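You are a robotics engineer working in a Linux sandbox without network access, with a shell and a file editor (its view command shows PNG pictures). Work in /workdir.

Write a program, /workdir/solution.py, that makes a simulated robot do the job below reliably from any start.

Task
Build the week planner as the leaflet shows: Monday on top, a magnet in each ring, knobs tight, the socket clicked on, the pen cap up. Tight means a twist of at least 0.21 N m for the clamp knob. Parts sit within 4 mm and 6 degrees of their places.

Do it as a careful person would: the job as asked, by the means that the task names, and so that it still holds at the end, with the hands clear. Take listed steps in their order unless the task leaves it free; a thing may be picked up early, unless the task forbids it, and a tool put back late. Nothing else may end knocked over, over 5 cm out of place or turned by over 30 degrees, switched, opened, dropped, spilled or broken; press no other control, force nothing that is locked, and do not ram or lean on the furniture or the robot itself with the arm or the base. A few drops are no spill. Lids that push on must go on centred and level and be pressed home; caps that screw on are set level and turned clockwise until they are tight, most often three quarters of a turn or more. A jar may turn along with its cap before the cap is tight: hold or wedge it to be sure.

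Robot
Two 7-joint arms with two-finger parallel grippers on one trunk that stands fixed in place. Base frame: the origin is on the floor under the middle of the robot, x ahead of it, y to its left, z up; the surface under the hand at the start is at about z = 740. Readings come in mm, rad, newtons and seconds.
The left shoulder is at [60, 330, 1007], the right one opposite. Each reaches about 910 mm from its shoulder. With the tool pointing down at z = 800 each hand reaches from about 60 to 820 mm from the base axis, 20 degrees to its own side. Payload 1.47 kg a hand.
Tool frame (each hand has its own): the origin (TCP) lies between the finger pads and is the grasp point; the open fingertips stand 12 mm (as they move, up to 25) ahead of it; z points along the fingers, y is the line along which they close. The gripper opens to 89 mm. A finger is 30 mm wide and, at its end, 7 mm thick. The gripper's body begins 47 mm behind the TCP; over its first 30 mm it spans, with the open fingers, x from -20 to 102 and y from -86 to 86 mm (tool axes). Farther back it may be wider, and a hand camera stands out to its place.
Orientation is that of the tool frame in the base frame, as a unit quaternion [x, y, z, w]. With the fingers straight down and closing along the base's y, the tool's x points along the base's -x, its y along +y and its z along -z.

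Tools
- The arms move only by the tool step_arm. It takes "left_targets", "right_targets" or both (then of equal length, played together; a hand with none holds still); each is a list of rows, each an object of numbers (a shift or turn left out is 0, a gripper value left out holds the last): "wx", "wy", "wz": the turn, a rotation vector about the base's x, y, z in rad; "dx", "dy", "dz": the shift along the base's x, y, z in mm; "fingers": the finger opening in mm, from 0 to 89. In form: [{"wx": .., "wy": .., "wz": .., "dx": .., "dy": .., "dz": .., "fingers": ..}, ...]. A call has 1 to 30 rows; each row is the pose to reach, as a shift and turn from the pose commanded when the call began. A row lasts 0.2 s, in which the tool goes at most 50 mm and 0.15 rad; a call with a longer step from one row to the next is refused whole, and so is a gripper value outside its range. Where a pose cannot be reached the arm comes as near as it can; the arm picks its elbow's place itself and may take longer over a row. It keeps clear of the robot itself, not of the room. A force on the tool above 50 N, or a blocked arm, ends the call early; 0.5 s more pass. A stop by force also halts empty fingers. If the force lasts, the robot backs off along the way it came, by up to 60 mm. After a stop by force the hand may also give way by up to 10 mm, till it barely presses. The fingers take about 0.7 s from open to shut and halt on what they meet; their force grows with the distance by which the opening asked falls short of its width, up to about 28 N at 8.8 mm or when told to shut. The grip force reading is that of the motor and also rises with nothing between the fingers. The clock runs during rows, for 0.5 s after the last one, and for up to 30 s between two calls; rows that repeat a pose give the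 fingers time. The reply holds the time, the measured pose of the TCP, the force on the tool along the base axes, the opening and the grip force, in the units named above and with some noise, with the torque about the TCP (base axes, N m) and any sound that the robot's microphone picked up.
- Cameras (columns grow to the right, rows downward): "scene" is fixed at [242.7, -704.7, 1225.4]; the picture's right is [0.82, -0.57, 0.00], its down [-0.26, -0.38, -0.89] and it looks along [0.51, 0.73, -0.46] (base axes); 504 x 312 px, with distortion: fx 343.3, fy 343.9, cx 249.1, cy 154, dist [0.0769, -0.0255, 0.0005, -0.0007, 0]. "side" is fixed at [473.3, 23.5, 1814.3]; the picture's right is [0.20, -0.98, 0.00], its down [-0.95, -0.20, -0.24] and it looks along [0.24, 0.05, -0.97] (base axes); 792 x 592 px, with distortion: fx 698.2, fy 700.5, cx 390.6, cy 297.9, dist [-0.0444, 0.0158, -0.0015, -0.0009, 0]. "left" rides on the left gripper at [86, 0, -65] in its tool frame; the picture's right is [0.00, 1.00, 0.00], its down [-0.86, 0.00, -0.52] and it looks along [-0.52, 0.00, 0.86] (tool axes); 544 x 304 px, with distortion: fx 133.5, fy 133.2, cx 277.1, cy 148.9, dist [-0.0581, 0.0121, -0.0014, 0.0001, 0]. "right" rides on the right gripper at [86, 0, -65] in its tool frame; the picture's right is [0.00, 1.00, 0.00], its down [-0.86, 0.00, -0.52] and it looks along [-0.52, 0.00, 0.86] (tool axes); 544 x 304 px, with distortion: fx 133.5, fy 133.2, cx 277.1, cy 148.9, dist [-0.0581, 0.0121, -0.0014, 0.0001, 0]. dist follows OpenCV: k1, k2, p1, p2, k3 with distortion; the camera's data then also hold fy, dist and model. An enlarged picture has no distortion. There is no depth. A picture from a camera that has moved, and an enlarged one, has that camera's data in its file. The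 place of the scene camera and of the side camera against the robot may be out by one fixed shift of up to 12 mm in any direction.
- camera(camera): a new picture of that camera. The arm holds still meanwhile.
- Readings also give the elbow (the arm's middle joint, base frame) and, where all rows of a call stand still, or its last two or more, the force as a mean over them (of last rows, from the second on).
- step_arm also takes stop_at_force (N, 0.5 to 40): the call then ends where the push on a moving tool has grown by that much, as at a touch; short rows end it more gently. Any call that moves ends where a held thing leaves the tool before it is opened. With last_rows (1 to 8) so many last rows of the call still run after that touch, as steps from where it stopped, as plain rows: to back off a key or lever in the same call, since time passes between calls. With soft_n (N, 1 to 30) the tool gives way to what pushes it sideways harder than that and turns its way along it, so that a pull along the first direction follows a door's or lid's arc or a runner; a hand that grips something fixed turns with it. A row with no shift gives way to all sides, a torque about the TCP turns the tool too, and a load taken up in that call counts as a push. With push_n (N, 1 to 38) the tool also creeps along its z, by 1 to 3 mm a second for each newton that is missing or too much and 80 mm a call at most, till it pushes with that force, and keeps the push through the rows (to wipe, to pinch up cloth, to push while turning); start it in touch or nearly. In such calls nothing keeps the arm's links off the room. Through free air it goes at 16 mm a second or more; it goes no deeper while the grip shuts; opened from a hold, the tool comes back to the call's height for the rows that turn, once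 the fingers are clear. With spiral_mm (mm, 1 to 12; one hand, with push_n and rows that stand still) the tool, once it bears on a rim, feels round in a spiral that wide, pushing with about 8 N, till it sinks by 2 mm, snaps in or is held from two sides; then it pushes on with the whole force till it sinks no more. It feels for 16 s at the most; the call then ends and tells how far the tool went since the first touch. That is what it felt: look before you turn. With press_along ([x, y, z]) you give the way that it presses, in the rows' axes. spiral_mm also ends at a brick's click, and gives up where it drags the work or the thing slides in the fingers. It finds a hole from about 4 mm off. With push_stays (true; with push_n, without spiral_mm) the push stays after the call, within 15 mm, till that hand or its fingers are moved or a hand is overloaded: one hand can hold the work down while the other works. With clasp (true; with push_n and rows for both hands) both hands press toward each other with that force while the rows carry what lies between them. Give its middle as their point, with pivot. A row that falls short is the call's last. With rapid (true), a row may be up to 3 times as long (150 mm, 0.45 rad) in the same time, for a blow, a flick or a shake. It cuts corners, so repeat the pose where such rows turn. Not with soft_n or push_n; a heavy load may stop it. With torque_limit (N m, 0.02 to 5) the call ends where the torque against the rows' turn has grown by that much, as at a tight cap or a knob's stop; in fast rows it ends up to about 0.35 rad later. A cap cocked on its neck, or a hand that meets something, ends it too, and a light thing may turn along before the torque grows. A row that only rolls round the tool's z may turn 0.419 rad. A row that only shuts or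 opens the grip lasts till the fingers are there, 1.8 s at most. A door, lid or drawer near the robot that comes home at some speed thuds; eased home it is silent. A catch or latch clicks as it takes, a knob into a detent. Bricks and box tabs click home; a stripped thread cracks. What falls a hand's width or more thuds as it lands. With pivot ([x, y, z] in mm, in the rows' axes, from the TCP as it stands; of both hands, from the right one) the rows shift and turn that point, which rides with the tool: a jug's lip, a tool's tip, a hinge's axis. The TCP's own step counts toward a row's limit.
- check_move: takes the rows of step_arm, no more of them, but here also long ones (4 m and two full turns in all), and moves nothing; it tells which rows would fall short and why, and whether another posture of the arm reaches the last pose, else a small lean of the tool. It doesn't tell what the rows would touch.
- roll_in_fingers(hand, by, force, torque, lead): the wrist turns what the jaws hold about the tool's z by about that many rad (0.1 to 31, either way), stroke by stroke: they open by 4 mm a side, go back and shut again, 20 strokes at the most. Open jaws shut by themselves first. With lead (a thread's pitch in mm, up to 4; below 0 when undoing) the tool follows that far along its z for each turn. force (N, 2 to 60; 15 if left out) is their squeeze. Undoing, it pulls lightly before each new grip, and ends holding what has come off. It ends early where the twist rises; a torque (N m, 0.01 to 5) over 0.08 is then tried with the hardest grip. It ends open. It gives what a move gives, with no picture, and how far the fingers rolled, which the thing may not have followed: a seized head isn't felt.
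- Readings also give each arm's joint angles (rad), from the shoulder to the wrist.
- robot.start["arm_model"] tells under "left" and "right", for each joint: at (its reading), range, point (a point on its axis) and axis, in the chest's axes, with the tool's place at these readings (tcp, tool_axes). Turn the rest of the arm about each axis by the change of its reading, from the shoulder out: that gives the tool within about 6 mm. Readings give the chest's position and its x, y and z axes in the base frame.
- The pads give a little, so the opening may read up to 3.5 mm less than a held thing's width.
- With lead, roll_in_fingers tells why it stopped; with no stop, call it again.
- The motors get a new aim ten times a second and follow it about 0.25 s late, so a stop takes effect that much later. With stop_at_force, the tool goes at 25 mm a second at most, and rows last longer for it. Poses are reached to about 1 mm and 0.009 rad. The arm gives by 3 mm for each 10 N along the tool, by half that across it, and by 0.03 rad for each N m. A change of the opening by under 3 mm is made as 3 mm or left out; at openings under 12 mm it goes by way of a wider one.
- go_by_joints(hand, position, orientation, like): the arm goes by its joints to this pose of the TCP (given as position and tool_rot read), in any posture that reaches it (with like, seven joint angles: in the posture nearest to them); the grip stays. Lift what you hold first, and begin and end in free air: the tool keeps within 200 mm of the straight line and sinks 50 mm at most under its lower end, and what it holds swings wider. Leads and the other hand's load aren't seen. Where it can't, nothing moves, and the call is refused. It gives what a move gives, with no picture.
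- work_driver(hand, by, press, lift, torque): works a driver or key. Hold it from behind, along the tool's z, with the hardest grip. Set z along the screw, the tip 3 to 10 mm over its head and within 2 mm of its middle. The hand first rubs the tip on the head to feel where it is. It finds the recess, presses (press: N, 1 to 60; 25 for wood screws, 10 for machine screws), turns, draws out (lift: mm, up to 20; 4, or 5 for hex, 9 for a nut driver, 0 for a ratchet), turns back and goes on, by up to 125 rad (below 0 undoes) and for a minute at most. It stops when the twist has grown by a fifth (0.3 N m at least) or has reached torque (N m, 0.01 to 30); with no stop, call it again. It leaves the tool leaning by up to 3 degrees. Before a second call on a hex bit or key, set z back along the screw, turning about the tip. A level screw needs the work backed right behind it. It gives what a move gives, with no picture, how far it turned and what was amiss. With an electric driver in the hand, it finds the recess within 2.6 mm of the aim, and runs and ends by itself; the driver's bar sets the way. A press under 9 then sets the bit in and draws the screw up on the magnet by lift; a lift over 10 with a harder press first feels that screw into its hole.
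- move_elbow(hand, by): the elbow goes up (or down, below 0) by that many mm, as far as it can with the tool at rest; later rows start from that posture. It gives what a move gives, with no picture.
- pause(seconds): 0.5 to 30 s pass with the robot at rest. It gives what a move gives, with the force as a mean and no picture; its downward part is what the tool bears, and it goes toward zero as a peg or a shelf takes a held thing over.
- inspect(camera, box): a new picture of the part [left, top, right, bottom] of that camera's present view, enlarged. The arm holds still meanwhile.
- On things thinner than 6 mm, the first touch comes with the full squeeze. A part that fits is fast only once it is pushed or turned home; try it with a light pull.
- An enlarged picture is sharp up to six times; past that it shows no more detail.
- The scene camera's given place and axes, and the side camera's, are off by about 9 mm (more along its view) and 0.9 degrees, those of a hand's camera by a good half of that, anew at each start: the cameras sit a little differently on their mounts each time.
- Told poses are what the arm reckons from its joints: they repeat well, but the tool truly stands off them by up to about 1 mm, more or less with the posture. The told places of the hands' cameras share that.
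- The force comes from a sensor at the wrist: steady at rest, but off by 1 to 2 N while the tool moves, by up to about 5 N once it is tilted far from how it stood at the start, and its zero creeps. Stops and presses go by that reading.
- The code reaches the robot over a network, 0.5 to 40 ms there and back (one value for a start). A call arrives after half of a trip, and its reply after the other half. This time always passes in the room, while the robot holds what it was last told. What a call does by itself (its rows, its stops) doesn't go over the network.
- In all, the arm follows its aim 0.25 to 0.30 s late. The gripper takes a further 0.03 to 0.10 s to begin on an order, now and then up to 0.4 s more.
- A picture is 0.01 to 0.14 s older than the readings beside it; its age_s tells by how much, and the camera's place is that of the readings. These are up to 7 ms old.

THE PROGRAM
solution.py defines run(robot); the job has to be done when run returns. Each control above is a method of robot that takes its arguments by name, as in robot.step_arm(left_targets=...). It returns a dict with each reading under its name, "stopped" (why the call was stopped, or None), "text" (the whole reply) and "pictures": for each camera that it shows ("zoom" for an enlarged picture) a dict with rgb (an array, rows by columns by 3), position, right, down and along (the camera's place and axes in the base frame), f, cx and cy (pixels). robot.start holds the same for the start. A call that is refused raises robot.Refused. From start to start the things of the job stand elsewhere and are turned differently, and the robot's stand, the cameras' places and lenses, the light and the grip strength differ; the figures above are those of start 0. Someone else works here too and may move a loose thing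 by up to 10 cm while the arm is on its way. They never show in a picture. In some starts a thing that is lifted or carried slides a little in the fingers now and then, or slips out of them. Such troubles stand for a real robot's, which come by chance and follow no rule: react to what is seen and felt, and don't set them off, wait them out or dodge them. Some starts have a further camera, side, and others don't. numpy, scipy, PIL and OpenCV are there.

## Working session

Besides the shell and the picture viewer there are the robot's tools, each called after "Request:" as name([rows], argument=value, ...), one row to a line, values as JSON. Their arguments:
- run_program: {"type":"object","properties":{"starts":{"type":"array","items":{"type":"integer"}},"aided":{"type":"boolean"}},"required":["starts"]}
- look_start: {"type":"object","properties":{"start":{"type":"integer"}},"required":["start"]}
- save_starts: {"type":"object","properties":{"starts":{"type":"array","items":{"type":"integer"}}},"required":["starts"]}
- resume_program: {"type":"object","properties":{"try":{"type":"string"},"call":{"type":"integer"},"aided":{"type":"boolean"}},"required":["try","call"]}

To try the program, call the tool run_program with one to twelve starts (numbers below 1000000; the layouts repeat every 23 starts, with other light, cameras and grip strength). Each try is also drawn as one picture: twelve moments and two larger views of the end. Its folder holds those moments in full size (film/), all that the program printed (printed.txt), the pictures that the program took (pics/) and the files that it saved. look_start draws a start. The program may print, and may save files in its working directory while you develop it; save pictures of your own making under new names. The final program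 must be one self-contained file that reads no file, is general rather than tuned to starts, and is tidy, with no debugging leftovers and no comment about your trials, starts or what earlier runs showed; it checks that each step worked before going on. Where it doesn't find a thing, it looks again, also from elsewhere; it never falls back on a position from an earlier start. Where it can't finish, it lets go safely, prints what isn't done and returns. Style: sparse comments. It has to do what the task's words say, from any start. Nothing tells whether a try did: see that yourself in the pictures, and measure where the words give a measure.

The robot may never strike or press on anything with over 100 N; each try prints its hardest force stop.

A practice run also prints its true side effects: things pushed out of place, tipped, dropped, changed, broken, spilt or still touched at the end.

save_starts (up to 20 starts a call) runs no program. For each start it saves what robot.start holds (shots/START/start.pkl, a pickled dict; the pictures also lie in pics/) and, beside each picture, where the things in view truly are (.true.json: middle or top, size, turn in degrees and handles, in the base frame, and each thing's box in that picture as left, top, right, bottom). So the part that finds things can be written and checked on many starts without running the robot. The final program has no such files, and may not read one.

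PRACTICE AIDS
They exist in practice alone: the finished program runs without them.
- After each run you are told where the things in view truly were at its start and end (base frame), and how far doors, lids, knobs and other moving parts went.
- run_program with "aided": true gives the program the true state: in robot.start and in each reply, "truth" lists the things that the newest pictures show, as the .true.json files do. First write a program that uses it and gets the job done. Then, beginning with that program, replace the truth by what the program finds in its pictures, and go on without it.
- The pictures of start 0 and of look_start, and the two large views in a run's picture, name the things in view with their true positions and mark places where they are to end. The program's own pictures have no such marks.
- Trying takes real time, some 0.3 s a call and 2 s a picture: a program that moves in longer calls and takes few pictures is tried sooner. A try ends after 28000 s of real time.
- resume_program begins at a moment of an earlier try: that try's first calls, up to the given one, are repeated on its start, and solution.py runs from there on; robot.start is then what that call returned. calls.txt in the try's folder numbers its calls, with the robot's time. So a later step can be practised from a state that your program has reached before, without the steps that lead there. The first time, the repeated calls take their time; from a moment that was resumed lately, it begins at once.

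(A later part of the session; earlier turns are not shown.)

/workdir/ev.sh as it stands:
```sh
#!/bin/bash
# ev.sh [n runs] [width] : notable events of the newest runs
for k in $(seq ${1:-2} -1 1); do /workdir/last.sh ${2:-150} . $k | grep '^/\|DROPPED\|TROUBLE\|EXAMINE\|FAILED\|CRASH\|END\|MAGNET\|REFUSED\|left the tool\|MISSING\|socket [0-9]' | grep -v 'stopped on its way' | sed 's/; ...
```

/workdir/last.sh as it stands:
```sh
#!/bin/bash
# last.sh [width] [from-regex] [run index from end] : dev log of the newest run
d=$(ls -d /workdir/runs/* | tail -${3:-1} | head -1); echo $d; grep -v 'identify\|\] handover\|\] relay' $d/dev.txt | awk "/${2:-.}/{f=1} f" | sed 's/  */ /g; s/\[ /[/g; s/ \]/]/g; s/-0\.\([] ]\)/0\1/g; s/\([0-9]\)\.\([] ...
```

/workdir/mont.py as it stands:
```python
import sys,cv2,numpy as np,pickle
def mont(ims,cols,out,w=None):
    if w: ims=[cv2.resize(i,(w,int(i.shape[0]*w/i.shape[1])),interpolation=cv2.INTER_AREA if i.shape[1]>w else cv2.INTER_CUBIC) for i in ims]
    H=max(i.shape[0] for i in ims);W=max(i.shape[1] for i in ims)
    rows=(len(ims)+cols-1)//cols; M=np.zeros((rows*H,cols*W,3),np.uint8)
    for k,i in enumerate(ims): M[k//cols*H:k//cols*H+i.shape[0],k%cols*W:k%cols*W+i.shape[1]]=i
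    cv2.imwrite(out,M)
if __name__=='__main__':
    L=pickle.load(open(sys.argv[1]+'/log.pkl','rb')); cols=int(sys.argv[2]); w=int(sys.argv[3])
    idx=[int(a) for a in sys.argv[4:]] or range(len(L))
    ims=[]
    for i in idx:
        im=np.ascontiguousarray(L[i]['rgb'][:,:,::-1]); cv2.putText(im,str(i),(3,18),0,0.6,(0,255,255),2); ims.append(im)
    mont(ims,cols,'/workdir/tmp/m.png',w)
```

Request:
run_program(starts=[3,5], aided=true)

```text
start 3: the program did not end by itself; ended at 2412 s after 2359 calls; force stops 1, the hardest at 67 N; side effects: planner knob is still touched; picture: runs/043_start3/film.png
truly, at the start (base frame, mm): planner base middle [717.0, 73.0, 760.0], turned -92.0 degrees; grooved post middle [635.0, -172.0, 751.0], turned -91.0 degrees; grooved post middle [637.0, -126.0, 751.0], turned -87.0 degrees; head rail middle [643.0, -276.0, 750.0], turned -4.0 degrees; day strip middle [716.0, 363.0, 759.0], turned -90.0 degrees; pin magnet middle [557.0, 162.0, 751.0], turned -54.0 degrees; day strip middle [569.0, 366.0, 755.0], turned -80.0 degrees; pin magnet middle [527.0, 92.0, 751.0], turned -57.0 degrees; day strip middle [785.0, 372.0, 743.0], turned -88.0 degrees; pin magnet middle [603.0, -2.0, 751.0], turned -85.0 degrees; day strip middle [635.0, 338.0, 759.0], turned -96.0 degrees; pin magnet middle [575.0, 111.0, 751.0], turned -97.0 degrees; day strip middle [680.0, 369.0, 759.0], turned -90.0 degrees; pin magnet middle [555.0, 38.0, 751.0], turned -87.0 degrees; planner pen middle [825.0, 320.0, 751.0], turned -180.0 degrees; mini eraser middle [882.0, -248.0, 753.0], turned 2.0 degrees
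truly, at the end (base frame, mm): planner base middle [600.0, 108.0, 760.0], turned -90.0 degrees; grooved post middle [620.0, 223.0, 857.0], turned -90.0 degrees; grooved post middle [619.0, -7.0, 856.0], turned 90.0 degrees; head rail middle [619.0, 108.0, 944.0], turned 90.0 degrees; day strip middle [620.0, 108.0, 795.0], turned -90.0 degrees; pin magnet middle [523.0, 320.0, 752.0], turned -54.0 degrees; day strip middle [620.0, 108.0, 825.0], turned -90.0 degrees; pin magnet middle [525.0, 93.0, 752.0], turned -53.0 degrees; day strip middle [620.0, 108.0, 855.0], turned -90.0 degrees; pin magnet middle [626.0, -98.0, 750.0], turned 110.0 degrees; day strip middle [619.0, 108.0, 885.0], turned -90.0 degrees; pin magnet middle [562.0, -221.0, 752.0], turned -173.0 degrees; day strip middle [619.0, 108.0, 915.0], turned -90.0 degrees; pin magnet middle [543.0, 260.0, 752.0], turned -87.0 degrees; planner pen middle [825.0, 320.0, 751.0], turned -180.0 degrees; mini eraser middle [882.0, -248.0, 753.0], turned 2.0 degrees
FAILED 10 the knob does not go in

start 5: the program did not end by itself; ended at 4722 s after 3773 calls; force stops 0; side effects: planner magnet on the floor; picture: runs/043_start5/film.png
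truly, at the start (base frame, mm): planner base middle [692.0, 45.0, 760.0], turned -93.0 degrees; grooved post middle [622.0, -154.0, 751.0], turned -86.0 degrees; grooved post middle [617.0, -217.0, 751.0], turned -94.0 degrees; head rail middle [706.0, -267.0, 750.0], turned -1.0 degrees; day strip middle [782.0, 381.0, 755.0], turned -93.0 degrees; pin magnet middle [542.0, 154.0, 751.0], turned -105.0 degrees; day strip middle [547.0, 319.0, 755.0], turned -104.0 degrees; pin magnet middle [590.0, 140.0, 751.0], turned -82.0 degrees; day strip middle [752.0, 355.0, 759.0], turned -90.0 degrees; pin magnet middle [530.0, 87.0, 751.0], turned -68.0 degrees; day strip middle [625.0, 362.0, 759.0], turned -88.0 degrees; pin magnet middle [550.0, 8.0, 751.0], turned -127.0 degrees; day strip middle [689.0, 338.0, 759.0], turned -84.0 degrees; pin magnet middle [520.0, -87.0, 751.0], turned -58.0 degrees; planner pen middle [825.0, 320.0, 751.0], turned -180.0 degrees; mini eraser middle [905.0, -245.0, 753.0], turned 2.0 degrees
truly, at the end (base frame, mm): planner base middle [641.0, 21.0, 760.0], turned -90.0 degrees; grooved post middle [662.0, -94.0, 856.0], turned 90.0 degrees; grooved post middle [661.0, 136.0, 856.0], turned -90.0 degrees; head rail middle [661.0, 20.0, 944.0], turned 90.0 degrees; day strip middle [661.0, 22.0, 795.0], turned -90.0 degrees; pin magnet middle [542.0, 154.0, 751.0], turned -105.0 degrees; day strip middle [661.0, 21.0, 825.0], turned -90.0 degrees; pin magnet middle [603.0, 221.0, 752.0], turned -52.0 degrees; day strip middle [661.0, 22.0, 855.0], turned -90.0 degrees; pin magnet middle [525.0, 43.0, 750.0], turned -86.0 degrees; day strip middle [661.0, 21.0, 885.0], turned -90.0 degrees; pin magnet middle [646.0, -15.0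, 914.0], turned -90.0 degrees; day strip middle [661.0, 21.0, 915.0], turned -90.0 degrees; pin magnet middle [495.0, -72.0, 10.0], turned 60.0 degrees; planner pen middle [825.0, 320.0, 751.0], turned -180.0 degrees; mini eraser middle [612.0, 80.0, 761.0], turned 90.0 degrees
FAILED 14 the magnet is not where it was
FAILED 15 the magnet is not where it was
FAILED 16 the magnet is not where it was
FAILED 17 the magnet is not where it was
```

```bash
cd /workdir; ./ev.sh
```

```text
/workdir/runs/043_start3
[44] DROPPED magnet [586 -94 797] up [0 0 1] width 4.0
[68] EXAMINE magnet True [626 -98 750] up [0.99 0 -0.16] moved [1 4] q [0.51, 0.51] [23, 24] true[0.3 -0.1 0] y110 t100 6s
[125] DROPPED magnet [573 76 799] up [0 -0.2 1] width 3.2
[153] EXAMINE magnet True [555 128 751] up [0 0 1] moved [2 0] q [0.62, 0.62] [44, 45] true[0.7 0.2 1] y-90 t0 8s
[190] DROPPED base [616 68 796] up [0 0 1] width 25.5
[209] EXAMINE base True [639 66 761] up [0 0 1] moved [1 0] q [0.57, 0.59] [60, 61] true[-0.4 -0.2 -0.6] y-90 t0 8s
[224] ~  stopped (left hand): the held thing left the tool
[244] EXAMINE base True [615 71 761] up [0 0 1] moved [1 0] q [0.59, 0.6] [71, 72] true[0 -0.9 -0.4] y-92 t0 9s
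[281] DROPPED post [591 -33 864] up [-0.5 -0.8 -0.3] width 9.2
[304] EXAMINE post True [521 -45 751] up [1 0 0] moved [1 0] q [0.49, 0.49] [87, 88] true[1 -0.6 -0.5] y-49 t90 10s
[330] TROUBLE  was refused: it found no way there; nothing moved
[330] REFUSED  {'position': array([403.17, -126.96, 1103.11]), 'like': array([1.7 , -1.02, -1.76, 2.66, 1.55, 1.39, 1.49])} [1.171, -0.897
[364] TROUBLE  was refused: it found no way there; nothing moved
[364] REFUSED  {'position': array([458.48, -136.02, 905.36]), 'like': array([-1.13, 0.84, 1.25, 2.93, 2.83, 1.49, 2.37])} [-0.836, 0.99, 0
[435] DROPPED Friday strip [719 196 948] up [0.1 0.1 1] width 0.0
[463] EXAMINE Friday strip True [726 228 764] up [-0.02 0.2 0.98] moved [4 0] q [0.55, 0.58] [110, 111] true[-1.6 0.5 -5.5] y-98 t1 13s
[609] DROPPED Wednesday strip [650 427 926] up [0.1 -1 0.2] width 18.5
[632] EXAMINE Wednesday strip True [569 473 744] up [0 1 0] moved [1 0] q [0.74, 0.74] [135, 136] true[-0.2 0.9 -0.8] y-86 t90 8s
[872] DROPPED knob [599 -204 893] up [0.2 -0.1 1] width 17.2
[911] found 175 180 2.3 base MISSING; knob [771 -107 747]
[938] EXAMINE base True [596 109 761] up [0 0 1] moved [2 0] q [0.54, 0.55] [189, 190] true[-0.2 -1.1 -0.2] y-92 t0 10s
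[948] EXAMINE knob True [770 -108 747] up [0 0 1] moved [1 0] q [0.52, 0.52] [191, 192] 9s
[1115] TROUBLE the knob does not go in
[1152] EXAMINE knob True [561 -140 747] up [0 0 1] moved [1 0] q [0.54, 0.54] [228, 229] 6s
[1312] TROUBLE the knob does not go in
[1351] EXAMINE knob True [563 -139 746] up [0 0 1] moved [1 0] q [0.55, 0.55] [260, 261] 5s
[1504] TROUBLE the knob does not go in
[1541] EXAMINE knob True [562 -140 747] up [0 0 1] moved [1 0] q [0.55, 0.55] [292, 293] 4s
[1684] TROUBLE the knob does not go in
[1722] EXAMINE knob True [563 -140 747] up [0 0 1] moved [1 0] q [0.55, 0.54] [324, 325] 5s
[1877] TROUBLE the knob does not go in
[1914] EXAMINE knob True [563 -140 747] up [0 0 1] moved [1 0] q [0.49, 0.48] [356, 357] 5s
[2053] TROUBLE the knob does not go in
[2092] EXAMINE knob True [562 -139 747] up [0 0 1] moved [2 0] q [0.53, 0.53] [388, 389] 5s
[2237] TROUBLE the knob does not go in
[2237] FAILED 10 the knob does not go in
[2275] EXAMINE knob True [563 -140 747] up [0 0 1] moved [1 0] q [0.54, 0.54] [420, 421] 5s
/workdir/runs/043_start5
[113] DROPPED post [663 -118 934] up [0.9 0.5 0.1] width 10.4
[127] found 31 36 3.4 post MISSING; pen [825 317 749]; magn MISSING
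[147] found 31 44 4.3 post [950 146 751]; magn MISSING
[154] EXAMINE post True [934 150 769] up [0.35 0.94 0.02] moved [22 70] q [0.23, 0.38] [45, 46] true[-318 -370.1 -18.3] y-95 t90 10s
[160] EXAMINE pen True [825 317 750] up [1 0 0] moved [1 0] q [0.46, 0.45] [47, 48] true[-0.1 2.9 0.9] y-180 t90 4s
[172] DROPPED post [612 -204 807] up [0.1 1 -0.1] width 9.2
[187] found 52 57 1.7 post [628 -214 751]; post MISSING
[215] EXAMINE post True [629 -214 751] up [0 -1 0] moved [1 0] q [0.56, 0.56] [66, 67] true[0 -0.1 0.1] y-94 t90 8s
[221] EXAMINE post True [569 -149 751] up [0.02 1 0] moved [23 2] q [0.32, 0.46] [68, 69] true[-60.2 52.4 0] y-18 t90 8s
[359] TROUBLE the post is not in its place
[376] found 82 87 7.2 post [590 -88 777]; Frid [782 379 754]; Wedn [752 353 758]; Tues [625 360 759]; magn MISSING
[397] found 82 95 2.8 magn MISSING
[404] EXAMINE post True [583 -89 773] up [-0.96 0.05 -0.29] moved [8 85] q [0.6, 0.87] [96, 97] true[-0.4 -0.5 0.1] y0 t107 9s
[414] EXAMINE Friday strip True [782 379 754] up [0 0 1] moved [1 0] q [0.55, 0.54] [98, 99] true[0.1 1.6 0.9] y-93 t0 10s
[420] EXAMINE Wednesday strip True [751 353 758] up [0 0 1] moved [1 0] q [0.66, 0.66] [100, 101] true[0.8 1.7 0.9] y-90 t0 6s
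[427] EXAMINE Tuesday strip True [626 363 762] up [-0.01 0.03 1] moved [5 2] q [0.34, 0.39] [102, 103] true[-1.1 -0.5 -3.1] y-88 t0 8s
[548] DROPPED Friday strip [790 286 849] up [0 0.3 1] width 0.0
[562] found 119 124 3.7 Frid [789 311 754]; magn MISSING
[582] found 119 132 3.1 magn MISSING
[589] EXAMINE Friday strip True [787 312 776] up [0.01 0.26 0.96] moved [22 15] q [0.34, 0.43] [133, 134] true[1.7 0.8 -20.9] y-98 t0 7s
[598] TROUBLE the Friday strip is not between the fingers
[612] found 136 141 3.7 Frid [789 311 754]; magn MISSING
[632] found 136 149 2.5 magn MISSING
[639] EXAMINE Friday strip True [790 311 754] up [0 0 1] moved [1 0] q [0.35, 0.33] [150, 151] true[-0.6 2.4 0.6] y-98 t0 8s
[726] DROPPED Thursday strip [589 291 884] up [-0.1 -0.1 1] width 0.0
[750] EXAMINE Thursday strip True [569 307 759] up [0 -0.25 0.97] moved [8 180] q [0.47, 0.63] [169, 170] true[-3.7 1.1 -3.5] y-99 t0 10s
[785] TROUBLE the Thursday strip is out of reach
[800] found 178 183 3.6 Thur [576 -179 755]; magn MISSING
[821] found 178 191 2.9 magn MISSING
[827] EXAMINE Thursday strip True [621 -179 755] up [0 0 -1] moved [46 0] q [0.46, 0.69] [192, 193] true[0 -0.5 -0.2] y180 t0 7s
[827] TROUBLE the Thursday strip is out of reach
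[845] found 194 199 3.1 Thur [621 -179 755]; magn MISSING
[866] found 194 207 3.1 magn MISSING
[873] EXAMINE Thursday strip True [621 -179 756] up [0 0 1] moved [1 0] q [0.64, 0.65] [208, 209] true[0.1 -0.5 -0.6] y180 t0 7s
[1054] DROPPED Monday strip [750 191 918] up [0 0.1 1] width 0.0
[1068] found 231 236 4.0 Mond [738 192 743]; magn MISSING
[1088] found 231 244 3.3 magn MISSING
[1096] EXAMINE Monday strip True [739 190 743] up [0 1 0] moved [3 0] q [0.54, 0.55] [245, 246] true[-3 2.4 7.5] y-83 t90 9s
[1313] DROPPED knob [594 -38 978] up [0.1 -0.1 1] width 17.6
[1336] EXAMINE magnet True [532 8 752] up [0 0 1] moved [1 0] q [0.63, 0.62] [285, 286] true[-0.3 -0.8 0.5] y164 t0 5s
[1348] EXAMINE knob True [550 58 748] up [0 0 1] moved [4 0] q [0.36, 0.36] [287, 288] 8s
[1358] TROUBLE the knob is not between the fingers
[1372] found 290 295 3.4 magn MISSING; knob [550 61 748]
[1393] found 290 303 2.9 magn MISSING
[1401] EXAMINE knob True [548 58 749] up [0 0 1] moved [4 0] q [0.37, 0.37] [304, 305] 7s
[1471] DROPPED magnet [544 9 801] up [-0.1 0.5 0.8] width 1.7
[1487] found 318 323 2.0 magn [536 8 752]; magn MISSING
[1509] found 318 331 2.7 magn MISSING
[1515] EXAMINE magnet True [536 7 752] up [0 0 1] moved [1 0] q [0.53, 0.54] [332, 333] true[0 -0.5 -0.3] y118 t0 4s
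[1570] MAGNET [-12 -1 -1] tilt 90 yaw 90
[1582] DROPPED magnet [585 39 837] up [0.8 -0.3 0.5] width 3.6
[1598] found 343 348 2.0 magn [529 44 751]; magn MISSING
[1620] found 343 356 2.7 magn MISSING
[1628] EXAMINE magnet False [530 40 751] up [0 0 1] moved [4 0] q [0.16, 0.16] [357, 358] true[-5.3 2.6 -1] y-86 t100 5s
[1636] TROUBLE the magnet is not where it was
[1652] found 360 365 1.8 magn [527 43 751]; magn MISSING
[1675] found 360 373 2.6 magn MISSING
[1683] EXAMINE magnet False [530 40 751] up [0 0 1] moved [5 0] q [0.12, 0.12] [374, 375] true[-4.7 3.5 -1.1] y-86 t100 5s
[1692] TROUBLE the magnet is not where it was
[1709] found 377 382 2.0 magn [524 39 750]; magn MISSING
[1731] found 377 390 2.8 magn MISSING
[1739] EXAMINE magnet False [526 40 750] up [0.99 0 0.16] moved [2 5] q [0.24, 0.24] [391, 392] true[-0.5 3.2 0.4] y-86 t100 7s
[1748] TROUBLE the magnet is not where it was
[1763] found 394 399 1.9 magn [528 44 751]; magn MISSING
[1785] found 394 407 2.6 magn MISSING
[1793] EXAMINE magnet False [531 40 751] up [0 0 1] moved [5 0] q [0.14, 0.13] [408, 409] true[-5.8 3.3 -1.2] y-86 t100 5s
[1802] TROUBLE the magnet is not where it was
[1817] found 411 416 2.0 magn [522 43 751]; magn MISSING
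[1839] found 411 424 2.6 magn MISSING
[1848] EXAMINE magnet False [528 43 751] up [0 0 1] moved [6 0] q [0.14, 0.14] [425, 426] true[-2.6 0.1 -1.2] y-86 t100 6s
[1856] TROUBLE the magnet is not where it was
[1872] found 428 433 2.1 magn [527 43 751]; magn MISSING
[1895] found 428 441 3.0 magn MISSING
[1903] EXAMINE magnet False [527 40 751] up [0 0 -1] moved [23 180] q [0.13, 0.17] [442, 443] true[-2.5 3.4 -1.3] y-86 t100 5s
[1912] TROUBLE the magnet is not where it was
[1929] found 445 450 2.1 magn [533 46 751]; magn MISSING
[1951] found 445 458 55.3 magn MISSING
[1958] EXAMINE magnet False [529 40 751] up [0 0 1] moved [7 0] q [0.14, 0.14] [459, 460] true[-4.1 2.6 -1] y-86 t100 10s
[1967] TROUBLE the magnet is not where it was
[1982] found 462 467 2.2 magn [528 43 751]; magn MISSING
[2004] found 462 475 3.0 magn MISSING
[2012] EXAMINE magnet False [530 41 752] up [0 0 1] moved [4 0] q [0.13, 0.14] [476, 477] true[-5.4 2.4 -1.5] y-86 t100 6s
[2021] TROUBLE the magnet is not where it was
[2021] FAILED 14 the magnet is not where it was
[2036] found 479 484 2.0 magn [528 44 751]; magn MISSING
[2058] found 479 492 2.9 magn MISSING
[2066] EXAMINE magnet False [530 39 751] up [0 0 1] moved [6 0] q [0.12, 0.13] [493, 494] true[-5.1 3.8 -1.2] y-86 t100 5s
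[2070] TROUBLE the magnet is not where it was
[2089] found 496 501 2.2 magn [523 43 750]; magn MISSING
[2112] found 496 509 2.9 magn MISSING
[2121] EXAMINE magnet True [525 41 752] up [0.99 0 -0.16] moved [8 20] q [0.31, 0.47] [510, 511] true[-0.1 2.3 -2.4] y-86 t100 6s
[2121] TROUBLE there is no way to bring the magnet to its place
[2133] found 512 517 1.9 magn [523 47 751]; magn MISSING
[2155] found 512 525 2.7 magn MISSING
[2162] EXAMINE magnet False [521 42 751] up [0 0 -1] moved [23 180] q [0.16, 0.22] [526, 527] true[3.6 1 -1] y-86 t100 5s
[2162] TROUBLE there is no way to bring the magnet to its place
[2175] found 528 533 2.0 magn [520 44 750]; magn MISSING
[2195] found 528 541 2.3 magn MISSING
[2202] EXAMINE magnet True [527 41 749] up [0.99 0.02 0.11] moved [7 5] q [0.22, 0.31] [542, 543] true[-1.6 1.6 1.1] y-86 t100 5s
[2210] TROUBLE the magnet is not where it was
[2229] found 545 550 1.9 magn [526 47 751]; magn MISSING
[2250] found 545 558 2.6 magn MISSING
[2257] EXAMINE magnet False [520 42 751] up [0 0 -1] moved [8 0] q [0.24, 0.24] [559, 560] true[4.6 1.2 -1.1] y-86 t100 4s
[2265] TROUBLE the magnet is not where it was
[2283] found 562 567 1.9 magn [521 44 751]; magn MISSING
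[2304] found 562 575 2.6 magn MISSING
[2311] EXAMINE magnet False [522 42 751] up [0 0 -1] moved [23 180] q [0.16, 0.25] [576, 577] true[3.2 0.7 -1.3] y-86 t100 5s
[2318] TROUBLE the magnet is not where it was
[2336] found 579 584 1.8 magn [524 42 750]; magn MISSING
[2357] found 579 592 3.0 magn MISSING
[2364] EXAMINE magnet True [526 41 750] up [0.99 0 0.16] moved [2 7] q [0.31, 0.31] [593, 594] true[-0.6 1.6 0.5] y-86 t100 5s
[2373] TROUBLE the magnet is not where it was
[2392] found 596 601 2.0 magn [523 42 750]; magn MISSING
[2413] found 596 609 2.9 magn MISSING
[2420] EXAMINE magnet False [526 42 749] up [0.99 0 0.16] moved [3 6] q [0.3, 0.29] [610, 611] true[-0.9 1.3 0.7] y-86 t100 5s
[2428] TROUBLE the magnet is not where it was
[2446] found 613 618 2.1 magn [525 43 750]; magn MISSING
[2467] found 613 626 3.2 magn MISSING
[2474] EXAMINE magnet True [526 41 749] up [0.99 0 0.16] moved [1 6] q [0.31, 0.31] [627, 628] true[-0.6 1.6 0.6] y-86 t100 5s
[2482] TROUBLE the magnet is not where it was
[2482] FAILED 15 the magnet is not where it was
[2501] found 630 635 2.2 magn [521 44 751]; magn MISSING
[2522] found 630 643 3.0 magn MISSING
[2529] EXAMINE magnet False [522 42 751] up [0 0 -1] moved [23 180] q [0.14, 0.23] [644, 645] true[3.4 1.2 -1.2] y-86 t100 5s
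[2535] TROUBLE the magnet is not where it was
[2554] found 647 652 2.1 magn [525 42 750]; magn MISSING
[2576] found 647 660 2.9 magn MISSING
[2583] EXAMINE magnet False [526 42 749] up [0.99 0 0.16] moved [2 5] q [0.29, 0.29] [661, 662] true[-0.9 1.4 0.6] y-86 t100 5s
[2591] TROUBLE the magnet is not where it was
[2609] found 664 669 2.0 magn [526 47 751]; magn MISSING
[2630] found 664 677 2.9 magn MISSING
[2637] EXAMINE magnet False [521 42 751] up [0 0 -1] moved [7 0] q [0.23, 0.23] [678, 679] true[4 1.1 -1.4] y-86 t100 5s
[2645] TROUBLE the magnet is not where it was
[2663] found 681 686 2.1 magn [522 43 751]; magn MISSING
[2684] found 681 694 2.8 magn MISSING
[2691] EXAMINE magnet False [522 42 751] up [0 0 -1] moved [23 180] q [0.16, 0.24] [695, 696] true[3.2 1.1 -1.4] y-86 t100 6s
[2700] TROUBLE the magnet is not where it was
[2718] found 698 703 1.8 magn [522 44 751]; magn MISSING
[2739] found 698 711 2.5 magn MISSING
[2746] EXAMINE magnet False [522 42 751] up [0 0 -1] moved [23 180] q [0.15, 0.24] [712, 713] true[3.2 0.9 -1.1] y-86 t100 5s
[2753] TROUBLE the magnet is not where it was
[2772] found 715 720 1.7 magn [524 42 750]; magn MISSING
[2793] found 715 728 3.1 magn MISSING
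[2799] EXAMINE magnet True [525 42 749] up [0.99 0 0.16] moved [2 7] q [0.32, 0.32] [729, 730] true[-0.5 1.5 0.7] y-86 t100 6s
[2807] TROUBLE the magnet is not where it was
[2825] found 732 737 2.2 magn [524 42 750]; magn MISSING
[2846] found 732 745 3.2 magn MISSING
[2853] EXAMINE magnet True [525 41 750] up [0.99 0 0.16] moved [1 8] q [0.3, 0.3] [746, 747] true[-0.3 1.6 0.5] y-86 t100 5s
[2861] TROUBLE the magnet is not where it was
[2880] found 749 754 2.2 magn [522 43 751]; magn MISSING
[2901] found 749 762 2.9 magn MISSING
[2908] EXAMINE magnet False [522 42 751] up [0 0 -1] moved [23 180] q [0.18, 0.25] [763, 764] true[3.2 1.1 -1.4] y-86 t100 5s
[2916] TROUBLE the magnet is not where it was
[2933] found 766 771 2.3 magn [521 45 751]; magn MISSING
[2954] found 766 779 3.1 magn MISSING
[2961] EXAMINE magnet False [522 41 751] up [0 0 -1] moved [23 180] q [0.15, 0.19] [780, 781] true[2.9 1.9 -1] y-86 t100 6s
[2969] TROUBLE the magnet is not where it was
[2969] FAILED 16 the magnet is not where it was
[2987] found 783 788 2.0 magn [525 42 750]; magn MISSING
[3009] found 783 796 2.8 magn MISSING
[3015] EXAMINE magnet True [526 42 749] up [0.99 0 0.16] moved [1 6] q [0.3, 0.3] [797, 798] true[-0.7 1.2 0.5] y-86 t100 5s
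[3023] TROUBLE the magnet is not where it was
[3041] found 800 805 2.2 magn [527 47 751]; magn MISSING
[3062] found 800 813 3.1 magn MISSING
[3069] EXAMINE magnet False [520 42 751] up [0 0 -1] moved [9 0] q [0.22, 0.23] [814, 815] true[4.8 1.1 -1.2] y-86 t100 5s
[3077] TROUBLE the magnet is not where it was
[3094] found 817 822 2.4 magn [522 43 751]; magn MISSING
[3115] found 817 830 3.0 magn MISSING
[3122] EXAMINE magnet False [518 43 742] up [-0.07 0.1 0.99] moved [10 7] q [0.1, 0.19] [831, 832] true[6.9 0.4 8.1] y-86 t100 5s
[3130] TROUBLE the magnet is not where it was
[3149] found 834 839 2.2 magn [524 43 751]; magn MISSING
[3170] found 834 847 3.0 magn MISSING
[3177] EXAMINE magnet False [522 42 752] up [0 0 -1] moved [3 0] q [0.23, 0.24] [848, 849] true[3.3 1.4 -1.5] y-86 t100 5s
[3186] TROUBLE the magnet is not where it was
[3206] found 851 856 1.9 magn [526 46 751]; magn MISSING
[3227] found 851 864 2.6 magn MISSING
[3234] EXAMINE magnet False [521 43 751] up [0 0 -1] moved [6 0] q [0.18, 0.18] [865, 866] true[3.8 -0.1 -1.4] y-86 t100 6s
[3242] TROUBLE the magnet is not where it was
[3261] found 868 873 2.0 magn [524 42 750]; magn MISSING
[3282] found 868 881 2.8 magn MISSING
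[3289] EXAMINE magnet True [526 41 750] up [0.99 0 0.16] moved [1 6] q [0.3, 0.3] [882, 883] true[-0.5 1.6 0.5] y-86 t100 6s
[3297] TROUBLE the magnet is not where it was
[3316] found 885 890 1.9 magn [522 43 751]; magn MISSING
[3337] found 885 898 2.7 magn MISSING
[3344] EXAMINE magnet False [525 42 751] up [0 0 1] moved [3 0] q [0.17, 0.17] [899, 900] true[0.5 1.1 -1.2] y-86 t100 6s
[3352] TROUBLE the magnet is not where it was
[3370] found 902 907 2.0 magn [521 44 751]; magn MISSING
[3391] found 902 915 2.7 magn MISSING
[3398] EXAMINE magnet False [522 42 751] up [0 0 -1] moved [23 180] q [0.14, 0.23] [916, 917] true[3.2 1.1 -1.1] y-86 t100 5s
[3405] TROUBLE the magnet is not where it was
[3423] found 919 924 2.0 magn [523 42 750]; magn MISSING
[3445] found 919 932 3.3 magn MISSING
[3452] EXAMINE magnet True [525 41 749] up [0.99 0 0.16] moved [3 8] q [0.33, 0.33] [933, 934] true[-0.2 1.8 0.7] y-86 t100 6s
[3460] TROUBLE the magnet is not where it was
[3460] FAILED 17 the magnet is not where it was
[3478] found 936 941 2.1 magn [524 43 750]; magn MISSING
[3499] found 936 949 3.1 magn MISSING
[3506] EXAMINE magnet True [526 41 749] up [0.99 0 0.16] moved [2 6] q [0.31, 0.31] [950, 951] true[-0.6 1.6 0.5] y-86 t100 5s
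[3546] DROPPED eraser [538 -486 940] up [0.2 0.1 1] width 58.8
[3559] found 960 965 3.7 magn MISSING; eras [535 -542 757]
[3580] found 960 973 3.2 magn MISSING
[3586] EXAMINE eraser True [533 -545 757] up [0 -1 0] moved [30 180] q [0.48, 0.35] [974, 975] true[3.3 3.4 -0.9] y130 t90 7s
[3648] DROPPED socket [560 -152 977] up [0.1 -0.4 0.9] width 14.0
[3665] found 986 991 3.0 sock [552 101 753]; magn MISSING
[3686] found 986 999 2.7 magn MISSING
[3694] EXAMINE socket True [551 99 752] up [1 0 0] moved [2 1] q [0.6, 0.6] [1000, 1001] 6s
[3694] TROUBLE the socket is out of reach
[3707] found 1002 1007 3.3 sock [552 102 753]; magn MISSING
[3728] found 1002 1015 131.9 magn MISSING
[3735] EXAMINE socket True [552 99 753] up [1 0 0] moved [3 0] q [0.44, 0.43] [1016, 1017] 46s
[3757] TROUBLE the socket is not where it was
```

```bash
cd /workdir && tail -n 3 runs/043_start*/printed.txt | cut -c1-200; dmesg 2>/dev/null | grep -i -c 'out of memory'; ./last.sh 190 . 2 | grep -v ' see \| site ' | awk -F'[][]' '$2>=244 && $2<=270 || $2>=820 && $2<=1060' | cut -c1-175; grep -n ' N' runs/043_start3/dev.txt | head -3 | cut -c1-250
```

```text
==> runs/043_start3/printed.txt <==
FAILED 10 the knob does not go in

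==> runs/043_start5/printed.txt <==
FAILED 15 the magnet is not where it was
FAILED 16 the magnet is not where it was
FAILED 17 the magnet is not where it was
0
[244] EXAMINE base True [615 71 761] up [0 0 1] moved [1 0] q [0.59, 0.6] [71, 72] true[0 -0.9 -0.4] y-92 t0 9s
[244] TAKE base left c2.9 h[-4 20 44] o58 [635 75 784] z[-0.01 -0.26 -0.97] x[0 -1 0.3] -> [636 72 784] z[0 -0.26 -0.97] x[0 -1 0.3]
[256] held 38.0 true[0.7 1 -0.1] y-91 t0
[265] STEP 2 the right post t 313 real 210
[265] TAKE post right c4.7 h[0 -17 135] o35 [662 -124 768] z[0 0 -1] x[1 0 0] -> [600 -20 890] z[0.05 0.99 -0.1] x[0.4 -0.1 -0.9]
[821] held 22.0 true[0.2 -0.3 0.4] y-4 t0
[829] lined True true[0.2 1 0.2] y90 t0 base true[0 0.4 0] y-90 t0
[851] lower end [0 0.1 1 0 0 0.1] F [-0.8 -0.5 6.4 -0.2 0 0] steps 21 maxlat 0.8 maxT 0.23 Fz 1:3 1:5 1:6
[854] CONFIRM head rail true[-0.4 0.3 1.1] y90 t0 base true[0 0.4 0] y-90 t0
[854] STEP 10 the right knob t 1014 real 735
[854] TAKE knob right c6.2 h[0 0 27] o50 [541 -341 767] z[0 0 -1] x[0.9 0.5 0] -> [636 -51 980] z[0 0 -1] x[0 -1 0]
[869] held 29.2 
[870] ~ step_arm heard: thud
[872] DROPPED knob [599 -204 893] up [0.2 -0.1 1] width 17.2
[872] TROUBLE the right arm was stopped on its way
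[887] found 168 173 2.0 knob [770 -107 747]
[894] ~ go_by_joints stopped (right hand): the force on the tool passed its limit at 67 N (the readings are from after the stop); the commanded pose is now the measured one
[894] TROUBLE the right arm was stopped on its way
[911] found 175 180 2.3 base MISSING; knob [771 -107 747]
[931] found 175 188 2.1 base [597 107 760]
[938] EXAMINE base True [596 109 761] up [0 0 1] moved [2 0] q [0.54, 0.55] [189, 190] true[-0.2 -1.1 -0.2] y-92 t0 10s
[948] EXAMINE knob True [770 -108 747] up [0 0 1] moved [1 0] q [0.52, 0.52] [191, 192] 9s
[948] TAKE knob right c5.0 h[7 0 32] o50 [763 -110 772] z[0.25 0.07 -0.97] x[0.9 0.3 0.3] -> [616 -477 772] z[0.22 -0.13 -0.97] x[0.8 -0.5 0.3]
[958] held 29.2 
[967] TAKE knob right c5.2 h[0 0 27] o50 [622 -480 767] z[0 0 -1] x[1 -0.3 0] -> [613 -11 980] z[0 0 -1] x[0 1 0]
[976] held 30.0 
[986] lined True base true[3.8 -1.1 -0.2] y-90 t0
[999] lower end [-0.1 -0.4 13.5 0.3 0 -0.1] F [0.4 -0.2 3.9 0 0 0] steps 12 maxlat 0.5 maxT 0.06 Fz 13:2 13:4 13:1 13:2 13:4
[1002] lined True base true[3.8 -1.1 -0.2] y-90 t0
[1012] lower end [0.1 0.4 13.5 0.2 0 -0.2] F [0 0.2 3.5 -0.1 0 0] steps 9 maxlat 0.5 maxT 0.07 Fz 13:2 13:4
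[1015] lined True base true[3.8 -1.1 -0.2] y-90 t0
[1026] lower end [-0.3 0.6 13.4 0.3 0 -0.2] F [-0.2 0.1 4.7 -0.1 0 0] steps 10 maxlat 0.4 maxT 0.07 Fz 13:2 13:4 13:5
[1029] lined True base true[3.8 -1.1 -0.2] y-90 t0
[1039] lower end [-0.2 -0.1 13.4 0.2 0 -0.2] F [-0.4 0.3 4 -0.1 0 0] steps 9 maxlat 0.4 maxT 0.07 Fz 13:1 13:3 13:4
[1042] lined True base true[3.8 -1.1 -0.2] y-90 t0
[1058] lower end [-0.2 -0.1 13.3 0.3 0 -0.2] F [0 0.1 3.8 0 -0.1 0] steps 15 maxlat 0.5 maxT 0.08 Fz 13:2 13:4 13:1 13:3 13:4 13:1 13:3 13:4
185:[582] handover Wednesday strip NONE 0.0s
288:[894]   ~ go_by_joints stopped (right hand): the force on the tool passed its limit at 67 N (the readings are from after the stop); the commanded pose is now the measured one
```

```bash
cd /workdir && ls runs/043_start5/pics | sed -n '1,12p' | tr '\n' ' '; ls runs/043_start5/pics | wc -l; ls runs/043_start5 | grep -v ck_; cat > pics.py <<'E'
import sys,glob,cv2,numpy as np
run,cols,w=sys.argv[1],int(sys.argv[2]),int(sys.argv[3]); fs=sorted(glob.glob(f'/workdir/runs/{run}*/pics/*zoom*.png'),key=lambda f:int(f.split('/')[-1].split('_')[0])); ims=[]
for i in map(int,sys.argv[4:]):
    im=cv2.resize(cv2.imread(fs[i]),(w,w*307//544),interpolation=cv2.INTER_AREA); cv2.putText(im,str(i),(3,18),0,.6,(0,255,255),2); ims.append(im)
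ims+=[0*ims[0]]*(-len(ims)%cols); cv2.imwrite('/workdir/tmp/m.png',np.vstack([np.hstack(ims[i:i+cols]) for i in range(0,len(ims),cols)]))
E
python3 pics.py 043_start5 4 400 35 56 68 81 96 133 287 288 357 358 1000 1016
```

```text
000_left.json 000_left.png 000_right.json 000_right.png 000_scene.json 000_scene.png 000_side.json 000_side.png 006_zoom.json 006_zoom.png 008_zoom.json 008_zoom.png 2066
calls.txt
dev.txt
film
film.png
pics
printed.txt
solution.py
```

View /workdir/tmp/m.png

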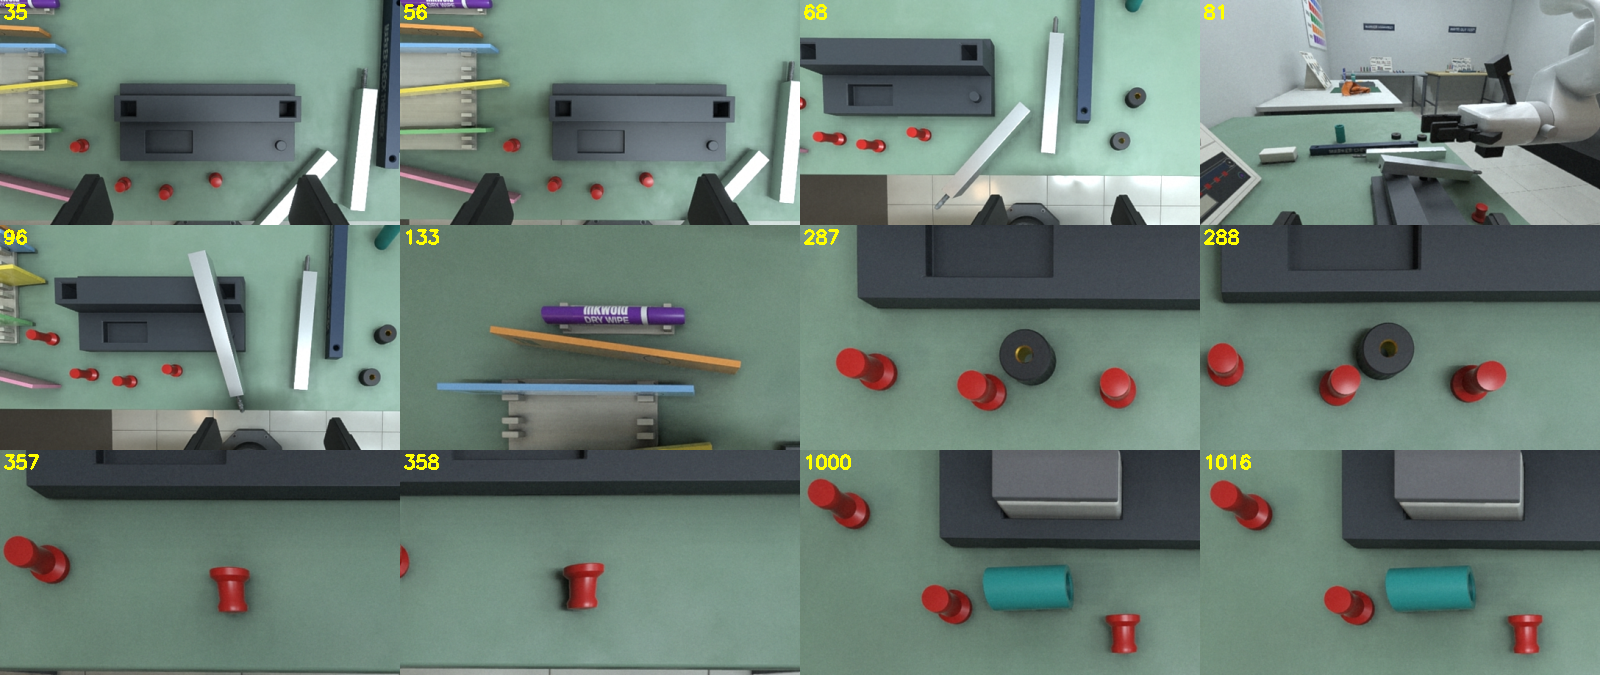

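```bash
cd /workdir && sed -n '1,/^class View/p' src/c_vision.py | grep -v '^$'; ./last.sh 150 . 1 | awk -F'[][]' '$2>=3586 && $2<=3640 || $2>=310 && $2<=359 || $2>=750 && $2<=786|| $2>=827 && $2<=831|| $2>=873 && $2<=880' | grep -v ' site \|found' | sed 's/ d \[.*//' | cut -c1-150; grep -h 'CONFIRM\|see' runs/042_start0/dev.txt | grep -B1 CONFIRM | grep see | sed 's/ d \[.*//'
```

```text
# ---------------------------------------------------------------- pictures
# Hue and its tolerance in degrees, then the ranges of saturation and of brightness against the table's.
COLOURS = {
    'red': (0, 14, 0.45, 2, 0.35, 3), 'orange': (29, 10, 0.38, 2, 0.6, 3), 'yellow': (53, 9, 0.36, 2, 0.6, 3),
    'green': (113, 22, 0.235, 0.65, 0.7, 3), 'teal': (176, 13, 0.40, 2, 0.3, 3), 'blue': (208, 14, 0.22, 0.75, 0.8, 3),
    'navy': (220, 20, 0.19, 0.8, 0.12, 1.1), 'purple': (274, 18, 0.35, 2, 0.35, 3), 'pink': (341, 14, 0.18, 0.55, 0.6, 3),
    'wood': (38, 24, 0.08, 0.32, 0.5, 1.8), 'table': (123, 38, 0.05, 0.26, 0.3, 1.9),
    'dark': (None, 0, -1, 0.3, -1, 0.92), 'light': (None, 0, -1, 0.15, 0.8, 9), 'grey': (None, 0, -1, 0.3, -1, 9),
}
TABLE_COLOUR = np.array([0.87, 1.0, 0.88])
def colour_match(image, colour, shade=1.0):
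    image = image.astype(np.float32)
    hue, saturation, value = np.moveaxis(cv2.cvtColor(image, cv2.COLOR_RGB2HSV), -1, 0)
    centre, tolerance, pale, vivid, dim, bright = COLOURS[colour]
    if centre is None:
        slack = (0.022 + 0.016 * value - image[..., 1] + np.maximum(image[..., 0], image[..., 2])) / 0.025
    else:
        slack = (tolerance - np.abs((hue - centre + 180) % 360 - 180)) / 6
    slack = np.min([slack, (vivid - saturation) / 0.05, (saturation - pale) / 0.05,
                    (value - dim * shade) / 0.12, (bright - value) / 0.12], 0)
    return np.clip(slack + 0.5, 0, 1).astype(np.float32)
class View:
[321] lower end [-1.1 -2.7 34.6 0.3 -0.5 -0.5] F [1.5 -0.3 4.5 0 0.2 0] steps 18 maxlat 1.5 maxT 0.28 Fz 38:3 37:5 37:1 36:4 36:1 36:2 36:4 36:1 36:4 
[323] see post [80] q 0.17 s 0.17 n 327 mm 0.30
[323] see post [80] q 0.14 s 0.14 n 331 mm 0.30
[323] see post [80] q 0.19 s 0.19 n 329 mm 0.30
[323] see post [80] q 0.13 s 0.13 n 327 mm 0.30
[323] see post [80] q 0.23 s 0.23 n 320 mm 0.30
[323] see post [80] q 0.14 s 0.14 n 337 mm 0.30
[323] see post [80] q 0.22 s 0.22 n 320 mm 0.30
[323] lined True true[-48.2 0.8 -61] y0 t145 base true[0.7 1 0] y-90 t0
[356] lower end [0.1 -3.3 -3.8 0.3 -0.4 -0.4] F [0.9 0 2.4 0 0.2 0] steps 32 maxlat 1.5 maxT 0.27 Fz 34:2 34:4 34:1 34:2 34:4 31:3 31:3 30:4 30:3 30:3
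[359] see post [81] q 0.22 s 0.22 n 318 mm 0.30
[359] TROUBLE the post is not in its place
[359] CONFIRM post true[-77.5 5.1 -83.2] y0 t107 base true[0.7 1 0] y-90 t0
[750] see pink [169, 170] q 0.63 s 0.63 n 390 mm 0.30
[750] EXAMINE Thursday strip True [569 307 759] up [0 -0.25 0.97] moved [8 180] q [0.47, 0.63] [169, 170] true[-3.7 1.1 -3.5] y-99 t0 10s
[750] TAKE Thursday strip left c6.4 h[-4 0 40] o26 [562 304 782] z[0.28 0.22 -0.94] x[0.1 1 0.2] -> [660 24 850] z[0 -0.26 -0.97] x[0 -1 0.3]
[753] see pink [171] q 0.85 s 0.85 n 145 mm 0.30
[757] see pink [172] q 0.89 s 0.89 n 111 mm 0.30
[759] see pink [173] q 0.79 s 0.79 n 117 mm 0.30
[759] see pink [173] q 0.79 s 0.79 n 117 mm 0.30
[759] held 5.9 true[1.8 2.3 -3.6] y-99 t15
[765] see pink [174] q 0.79 s 0.79 n 112 mm 0.30
[765] see pink [174] q 0.79 s 0.79 n 115 mm 0.30
[769] see pink [175] q 0.74 s 0.74 n 155 mm 0.50
[769] see pink [175] q 0.73 s 0.73 n 155 mm 0.00
[769] see pink [175] q 0.73 s 0.73 n 155 mm 0.00
[769] see pink [175] q 0.73 s 0.73 n 155 mm 0.50
[769] lined False true[-0.3 1.7 0.4] y90 t0 base true[0.7 1 0] y-90 t0
[780] see pink [176] q 0.83 s 0.83 n 113 mm 0.30
[785] see pink [177] q 0.93 s 0.93 n 145 mm 0.30
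[785] TROUBLE the Thursday strip is out of reach
[827] see pink [192, 193] q 0.69 s 0.69 n 465 mm 0.30
[827] EXAMINE Thursday strip True [621 -179 755] up [0 0 -1] moved [46 0] q [0.46, 0.69] [192, 193] true[0 -0.5 -0.2] y180 t0 7s
[827] TROUBLE the Thursday strip is out of reach
[873] see pink [208, 209] q 0.65 s 0.65 n 462 mm 0.30
[873] EXAMINE Thursday strip True [621 -179 756] up [0 0 1] moved [1 0] q [0.64, 0.65] [208, 209] true[0.1 -0.5 -0.6] y180 t0 7s
[873] TAKE Thursday strip right c5.5 h[4 0 40] o26 [617 -179 780] z[0.26 0 -0.97] x[1 0 0.3] -> [660 16 850] z[0 0.26 -0.97] x[0 1 0.3]
[878] see pink [210] q 0.91 s 0.91 n 146 mm 0.30
[3586] see eraser [974, 975] q 0.35 s 0.35 n 412 mm 0.49
[3586] EXAMINE eraser True [533 -545 757] up [0 -1 0] moved [30 180] q [0.48, 0.35] [974, 975] true[3.3 3.4 -0.9] y130 t90 7s
[3586] TAKE eraser right c10.3 h[0 -10 35] o89 [550 -531 767] z[-0.67 -0.55 -0.5] x[-0.4 -0.3 0.9] -> [599 80 783] z[0.5 0 -0.87] x[-0.9 0 -0.5]
[3593] see eraser [976] q 0.38 s 0.38 n 231 mm 0.00
[3597] see eraser [977] q 0.38 s 0.38 n 227 mm 0.00
[3599] see eraser [978] q 0.35 s 0.35 n 227 mm 0.20
[3599] see eraser [978] q 0.49 s 0.49 n 222 mm 0.20
[3599] held 70.8 true[2.4 1.6 0.7] y130 t90
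[3605] see eraser [979] q 0.37 s 0.37 n 228 mm 0.00
[3605] see eraser [979] q 0.46 s 0.46 n 209 mm 0.00
[3610] see eraser [980, 981] q 0.32 s 0.32 n 456 mm 0.00
[3610] see eraser [980, 981] q 0.39 s 0.39 n 349 mm 0.44
[3610] see eraser [980, 981] q 0.38 s 0.38 n 432 mm 0.05
[3610] see eraser [980, 981] q 0.34 s 0.34 n 289 mm 0.04
[3610] see eraser [980, 981] q 0.33 s 0.33 n 471 mm 0.00
[3610] see eraser [980, 981] q 0.27 s 0.27 n 283 mm 0.49
[3610] see eraser [980, 981] q 0.35 s 0.35 n 486 mm 0.24
[3610] lined True true[2.8 -0.5 2.9] y90 t180 base true[0.7 1 0] y-90 t0
[3630] lower end [-0.8 -0.7 -2.6 -0.2 0 0] F [-0.9 -1.6 4.5 0.2 0.1 0] steps 19 maxlat 2.4 maxT 0.19 Fz 5:1 5:2 5:3 4:4 -2:1 -3:3 -3:5
[3633] see eraser [982] q 0.33 s 0.33 n 154 mm 0.00
[3633] CONFIRM eraser true[2.5 0.4 0] y90 t180 base true[0.7 1 0] y-90 t0
[3633] STEP 19 the socket t 4502 real 3342
[3633] TAKE socket right c3.5 h[-4 0 48] o46 [771 -347 788] z[0.25 -0.06 -0.97] x[-0.9 0.2 -0.3] -> [602 -92 804] z[0.26 0 -0.97] x[-1 0 -0.3]
[3639] see socket [983] q 0.62 s 0.62 n 139 mm 0.30
[173]   see post [43] q 0.75 s 0.75 n 204 mm 0.30
[226]   see post [49] q 0.65 s 0.65 n 233 mm 0.30
[287]   see orange [55] q 0.85 s 0.85 n 179 mm 0.13
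[349]   see pink [61] q 0.77 s 0.77 n 194 mm 0.00
[403]   see blue [67] q 0.75 s 0.75 n 204 mm 0.00
[456]   see green [73] q 0.68 s 0.68 n 158 mm 0.00
[506]   see yellow [79] q 0.75 s 0.75 n 136 mm 0.00
[555]   see rail [85] q 0.63 s 0.63 n 300 mm 0.00
[614]   see knob [93] q 0.46 s 0.46 n 152 mm 0.30
[696]   see knob [106] q 0.52 s 0.52 n 152 mm 0.30
```

```bash
cd /workdir && grep -h 'see eraser' runs/039*/dev.txt | sed 's/ d \[.*//' | awk '{print $4,$6,$12}' | uniq | tr '\n' ';'; python3 pics.py 043_start5 4 380 974 975 976 980 981 982 210 208; cp tmp/m.png tmp/a.png; i=$(grep -h 'see eraser' runs/039*/dev.txt | awk '{print $4}' | tr -d '[],' | uniq | sed -n '1p;5p;10p;$p' | tr '\n' ' '); python3 pics.py 039 4 380 $i; python3 -c "
import cv2,numpy as np
cv2.imwrite('tmp/m.png',np.vstack([cv2.imread('tmp/a.png'),cv2.imread('tmp/m.png')]))"; cat runs/043_start5/pics/006_zoom.json | head -c 600; cat lib.py | head -30
```

```text
[51] 0.59 0.00;[52] 0.36 0.00;[53] 0.29 0.00;[53] 0.35 0.00;[54] 0.47 0.00;[54] 0.49 0.00;[55] 0.70 0.00;[56] 0.40 0.00;[57] 0.36 0.00;[58] 0.42 0.00;[58] 0.43 0.00;[59] 0.40 0.98;[60] 0.46 1.00;[60] 0.46 0.99;[60] 0.26 1.00;[61] 0.60 0.00;{"position": [643.6, 331.2, 1089.1], "right": [-0.0005, -1.0, 0.0023], "down": [-0.9997, 0.0006, 0.023], "along": [-0.023, -0.0022, -0.9997], "f": 384.2, "cx": 269.2, "cy": 14.2, "age_s": 0.037}import glob,pickle,sys,time
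exec(''.join(open(f).read() for f in sorted(glob.glob('/workdir/src/*.py'))))
from mont import mont
np.set_printoptions(suppress=True,linewidth=200,precision=2)
def overlay(view,fit=None,s=2,items=(),gamma=0.8):
    im=cv2.resize(np.clip((view.rgb[:,:,::-1]/255.)**gamma*255,0,255).astype(np.uint8),None,fx=s,fy=s,interpolation=cv2.INTER_CUBIC)
    for sh,T in items:
        tr=Trace(sh,T,view,None,np.eye(3),T[:3,3],np.ones(7),3)
        if tr.count:
            w=tr.match(np.zeros(7),1.5)[1]/tr.weight
            for u,k in zip(tr.pixels,w): cv2.circle(im,tuple(((u+0.5)*s*16-8).astype(int)),14,(0,255,0) if k>0.4 else (0,0,255),-1,cv2.LINE_AA,4)
    return im
def se3(x): return frame(x[:3],turn(np.radians(x[3:6])))
def xyz(T): return np.r_[T[:3,3],np.degrees(turn_vector(T[:3,:3]))]
```

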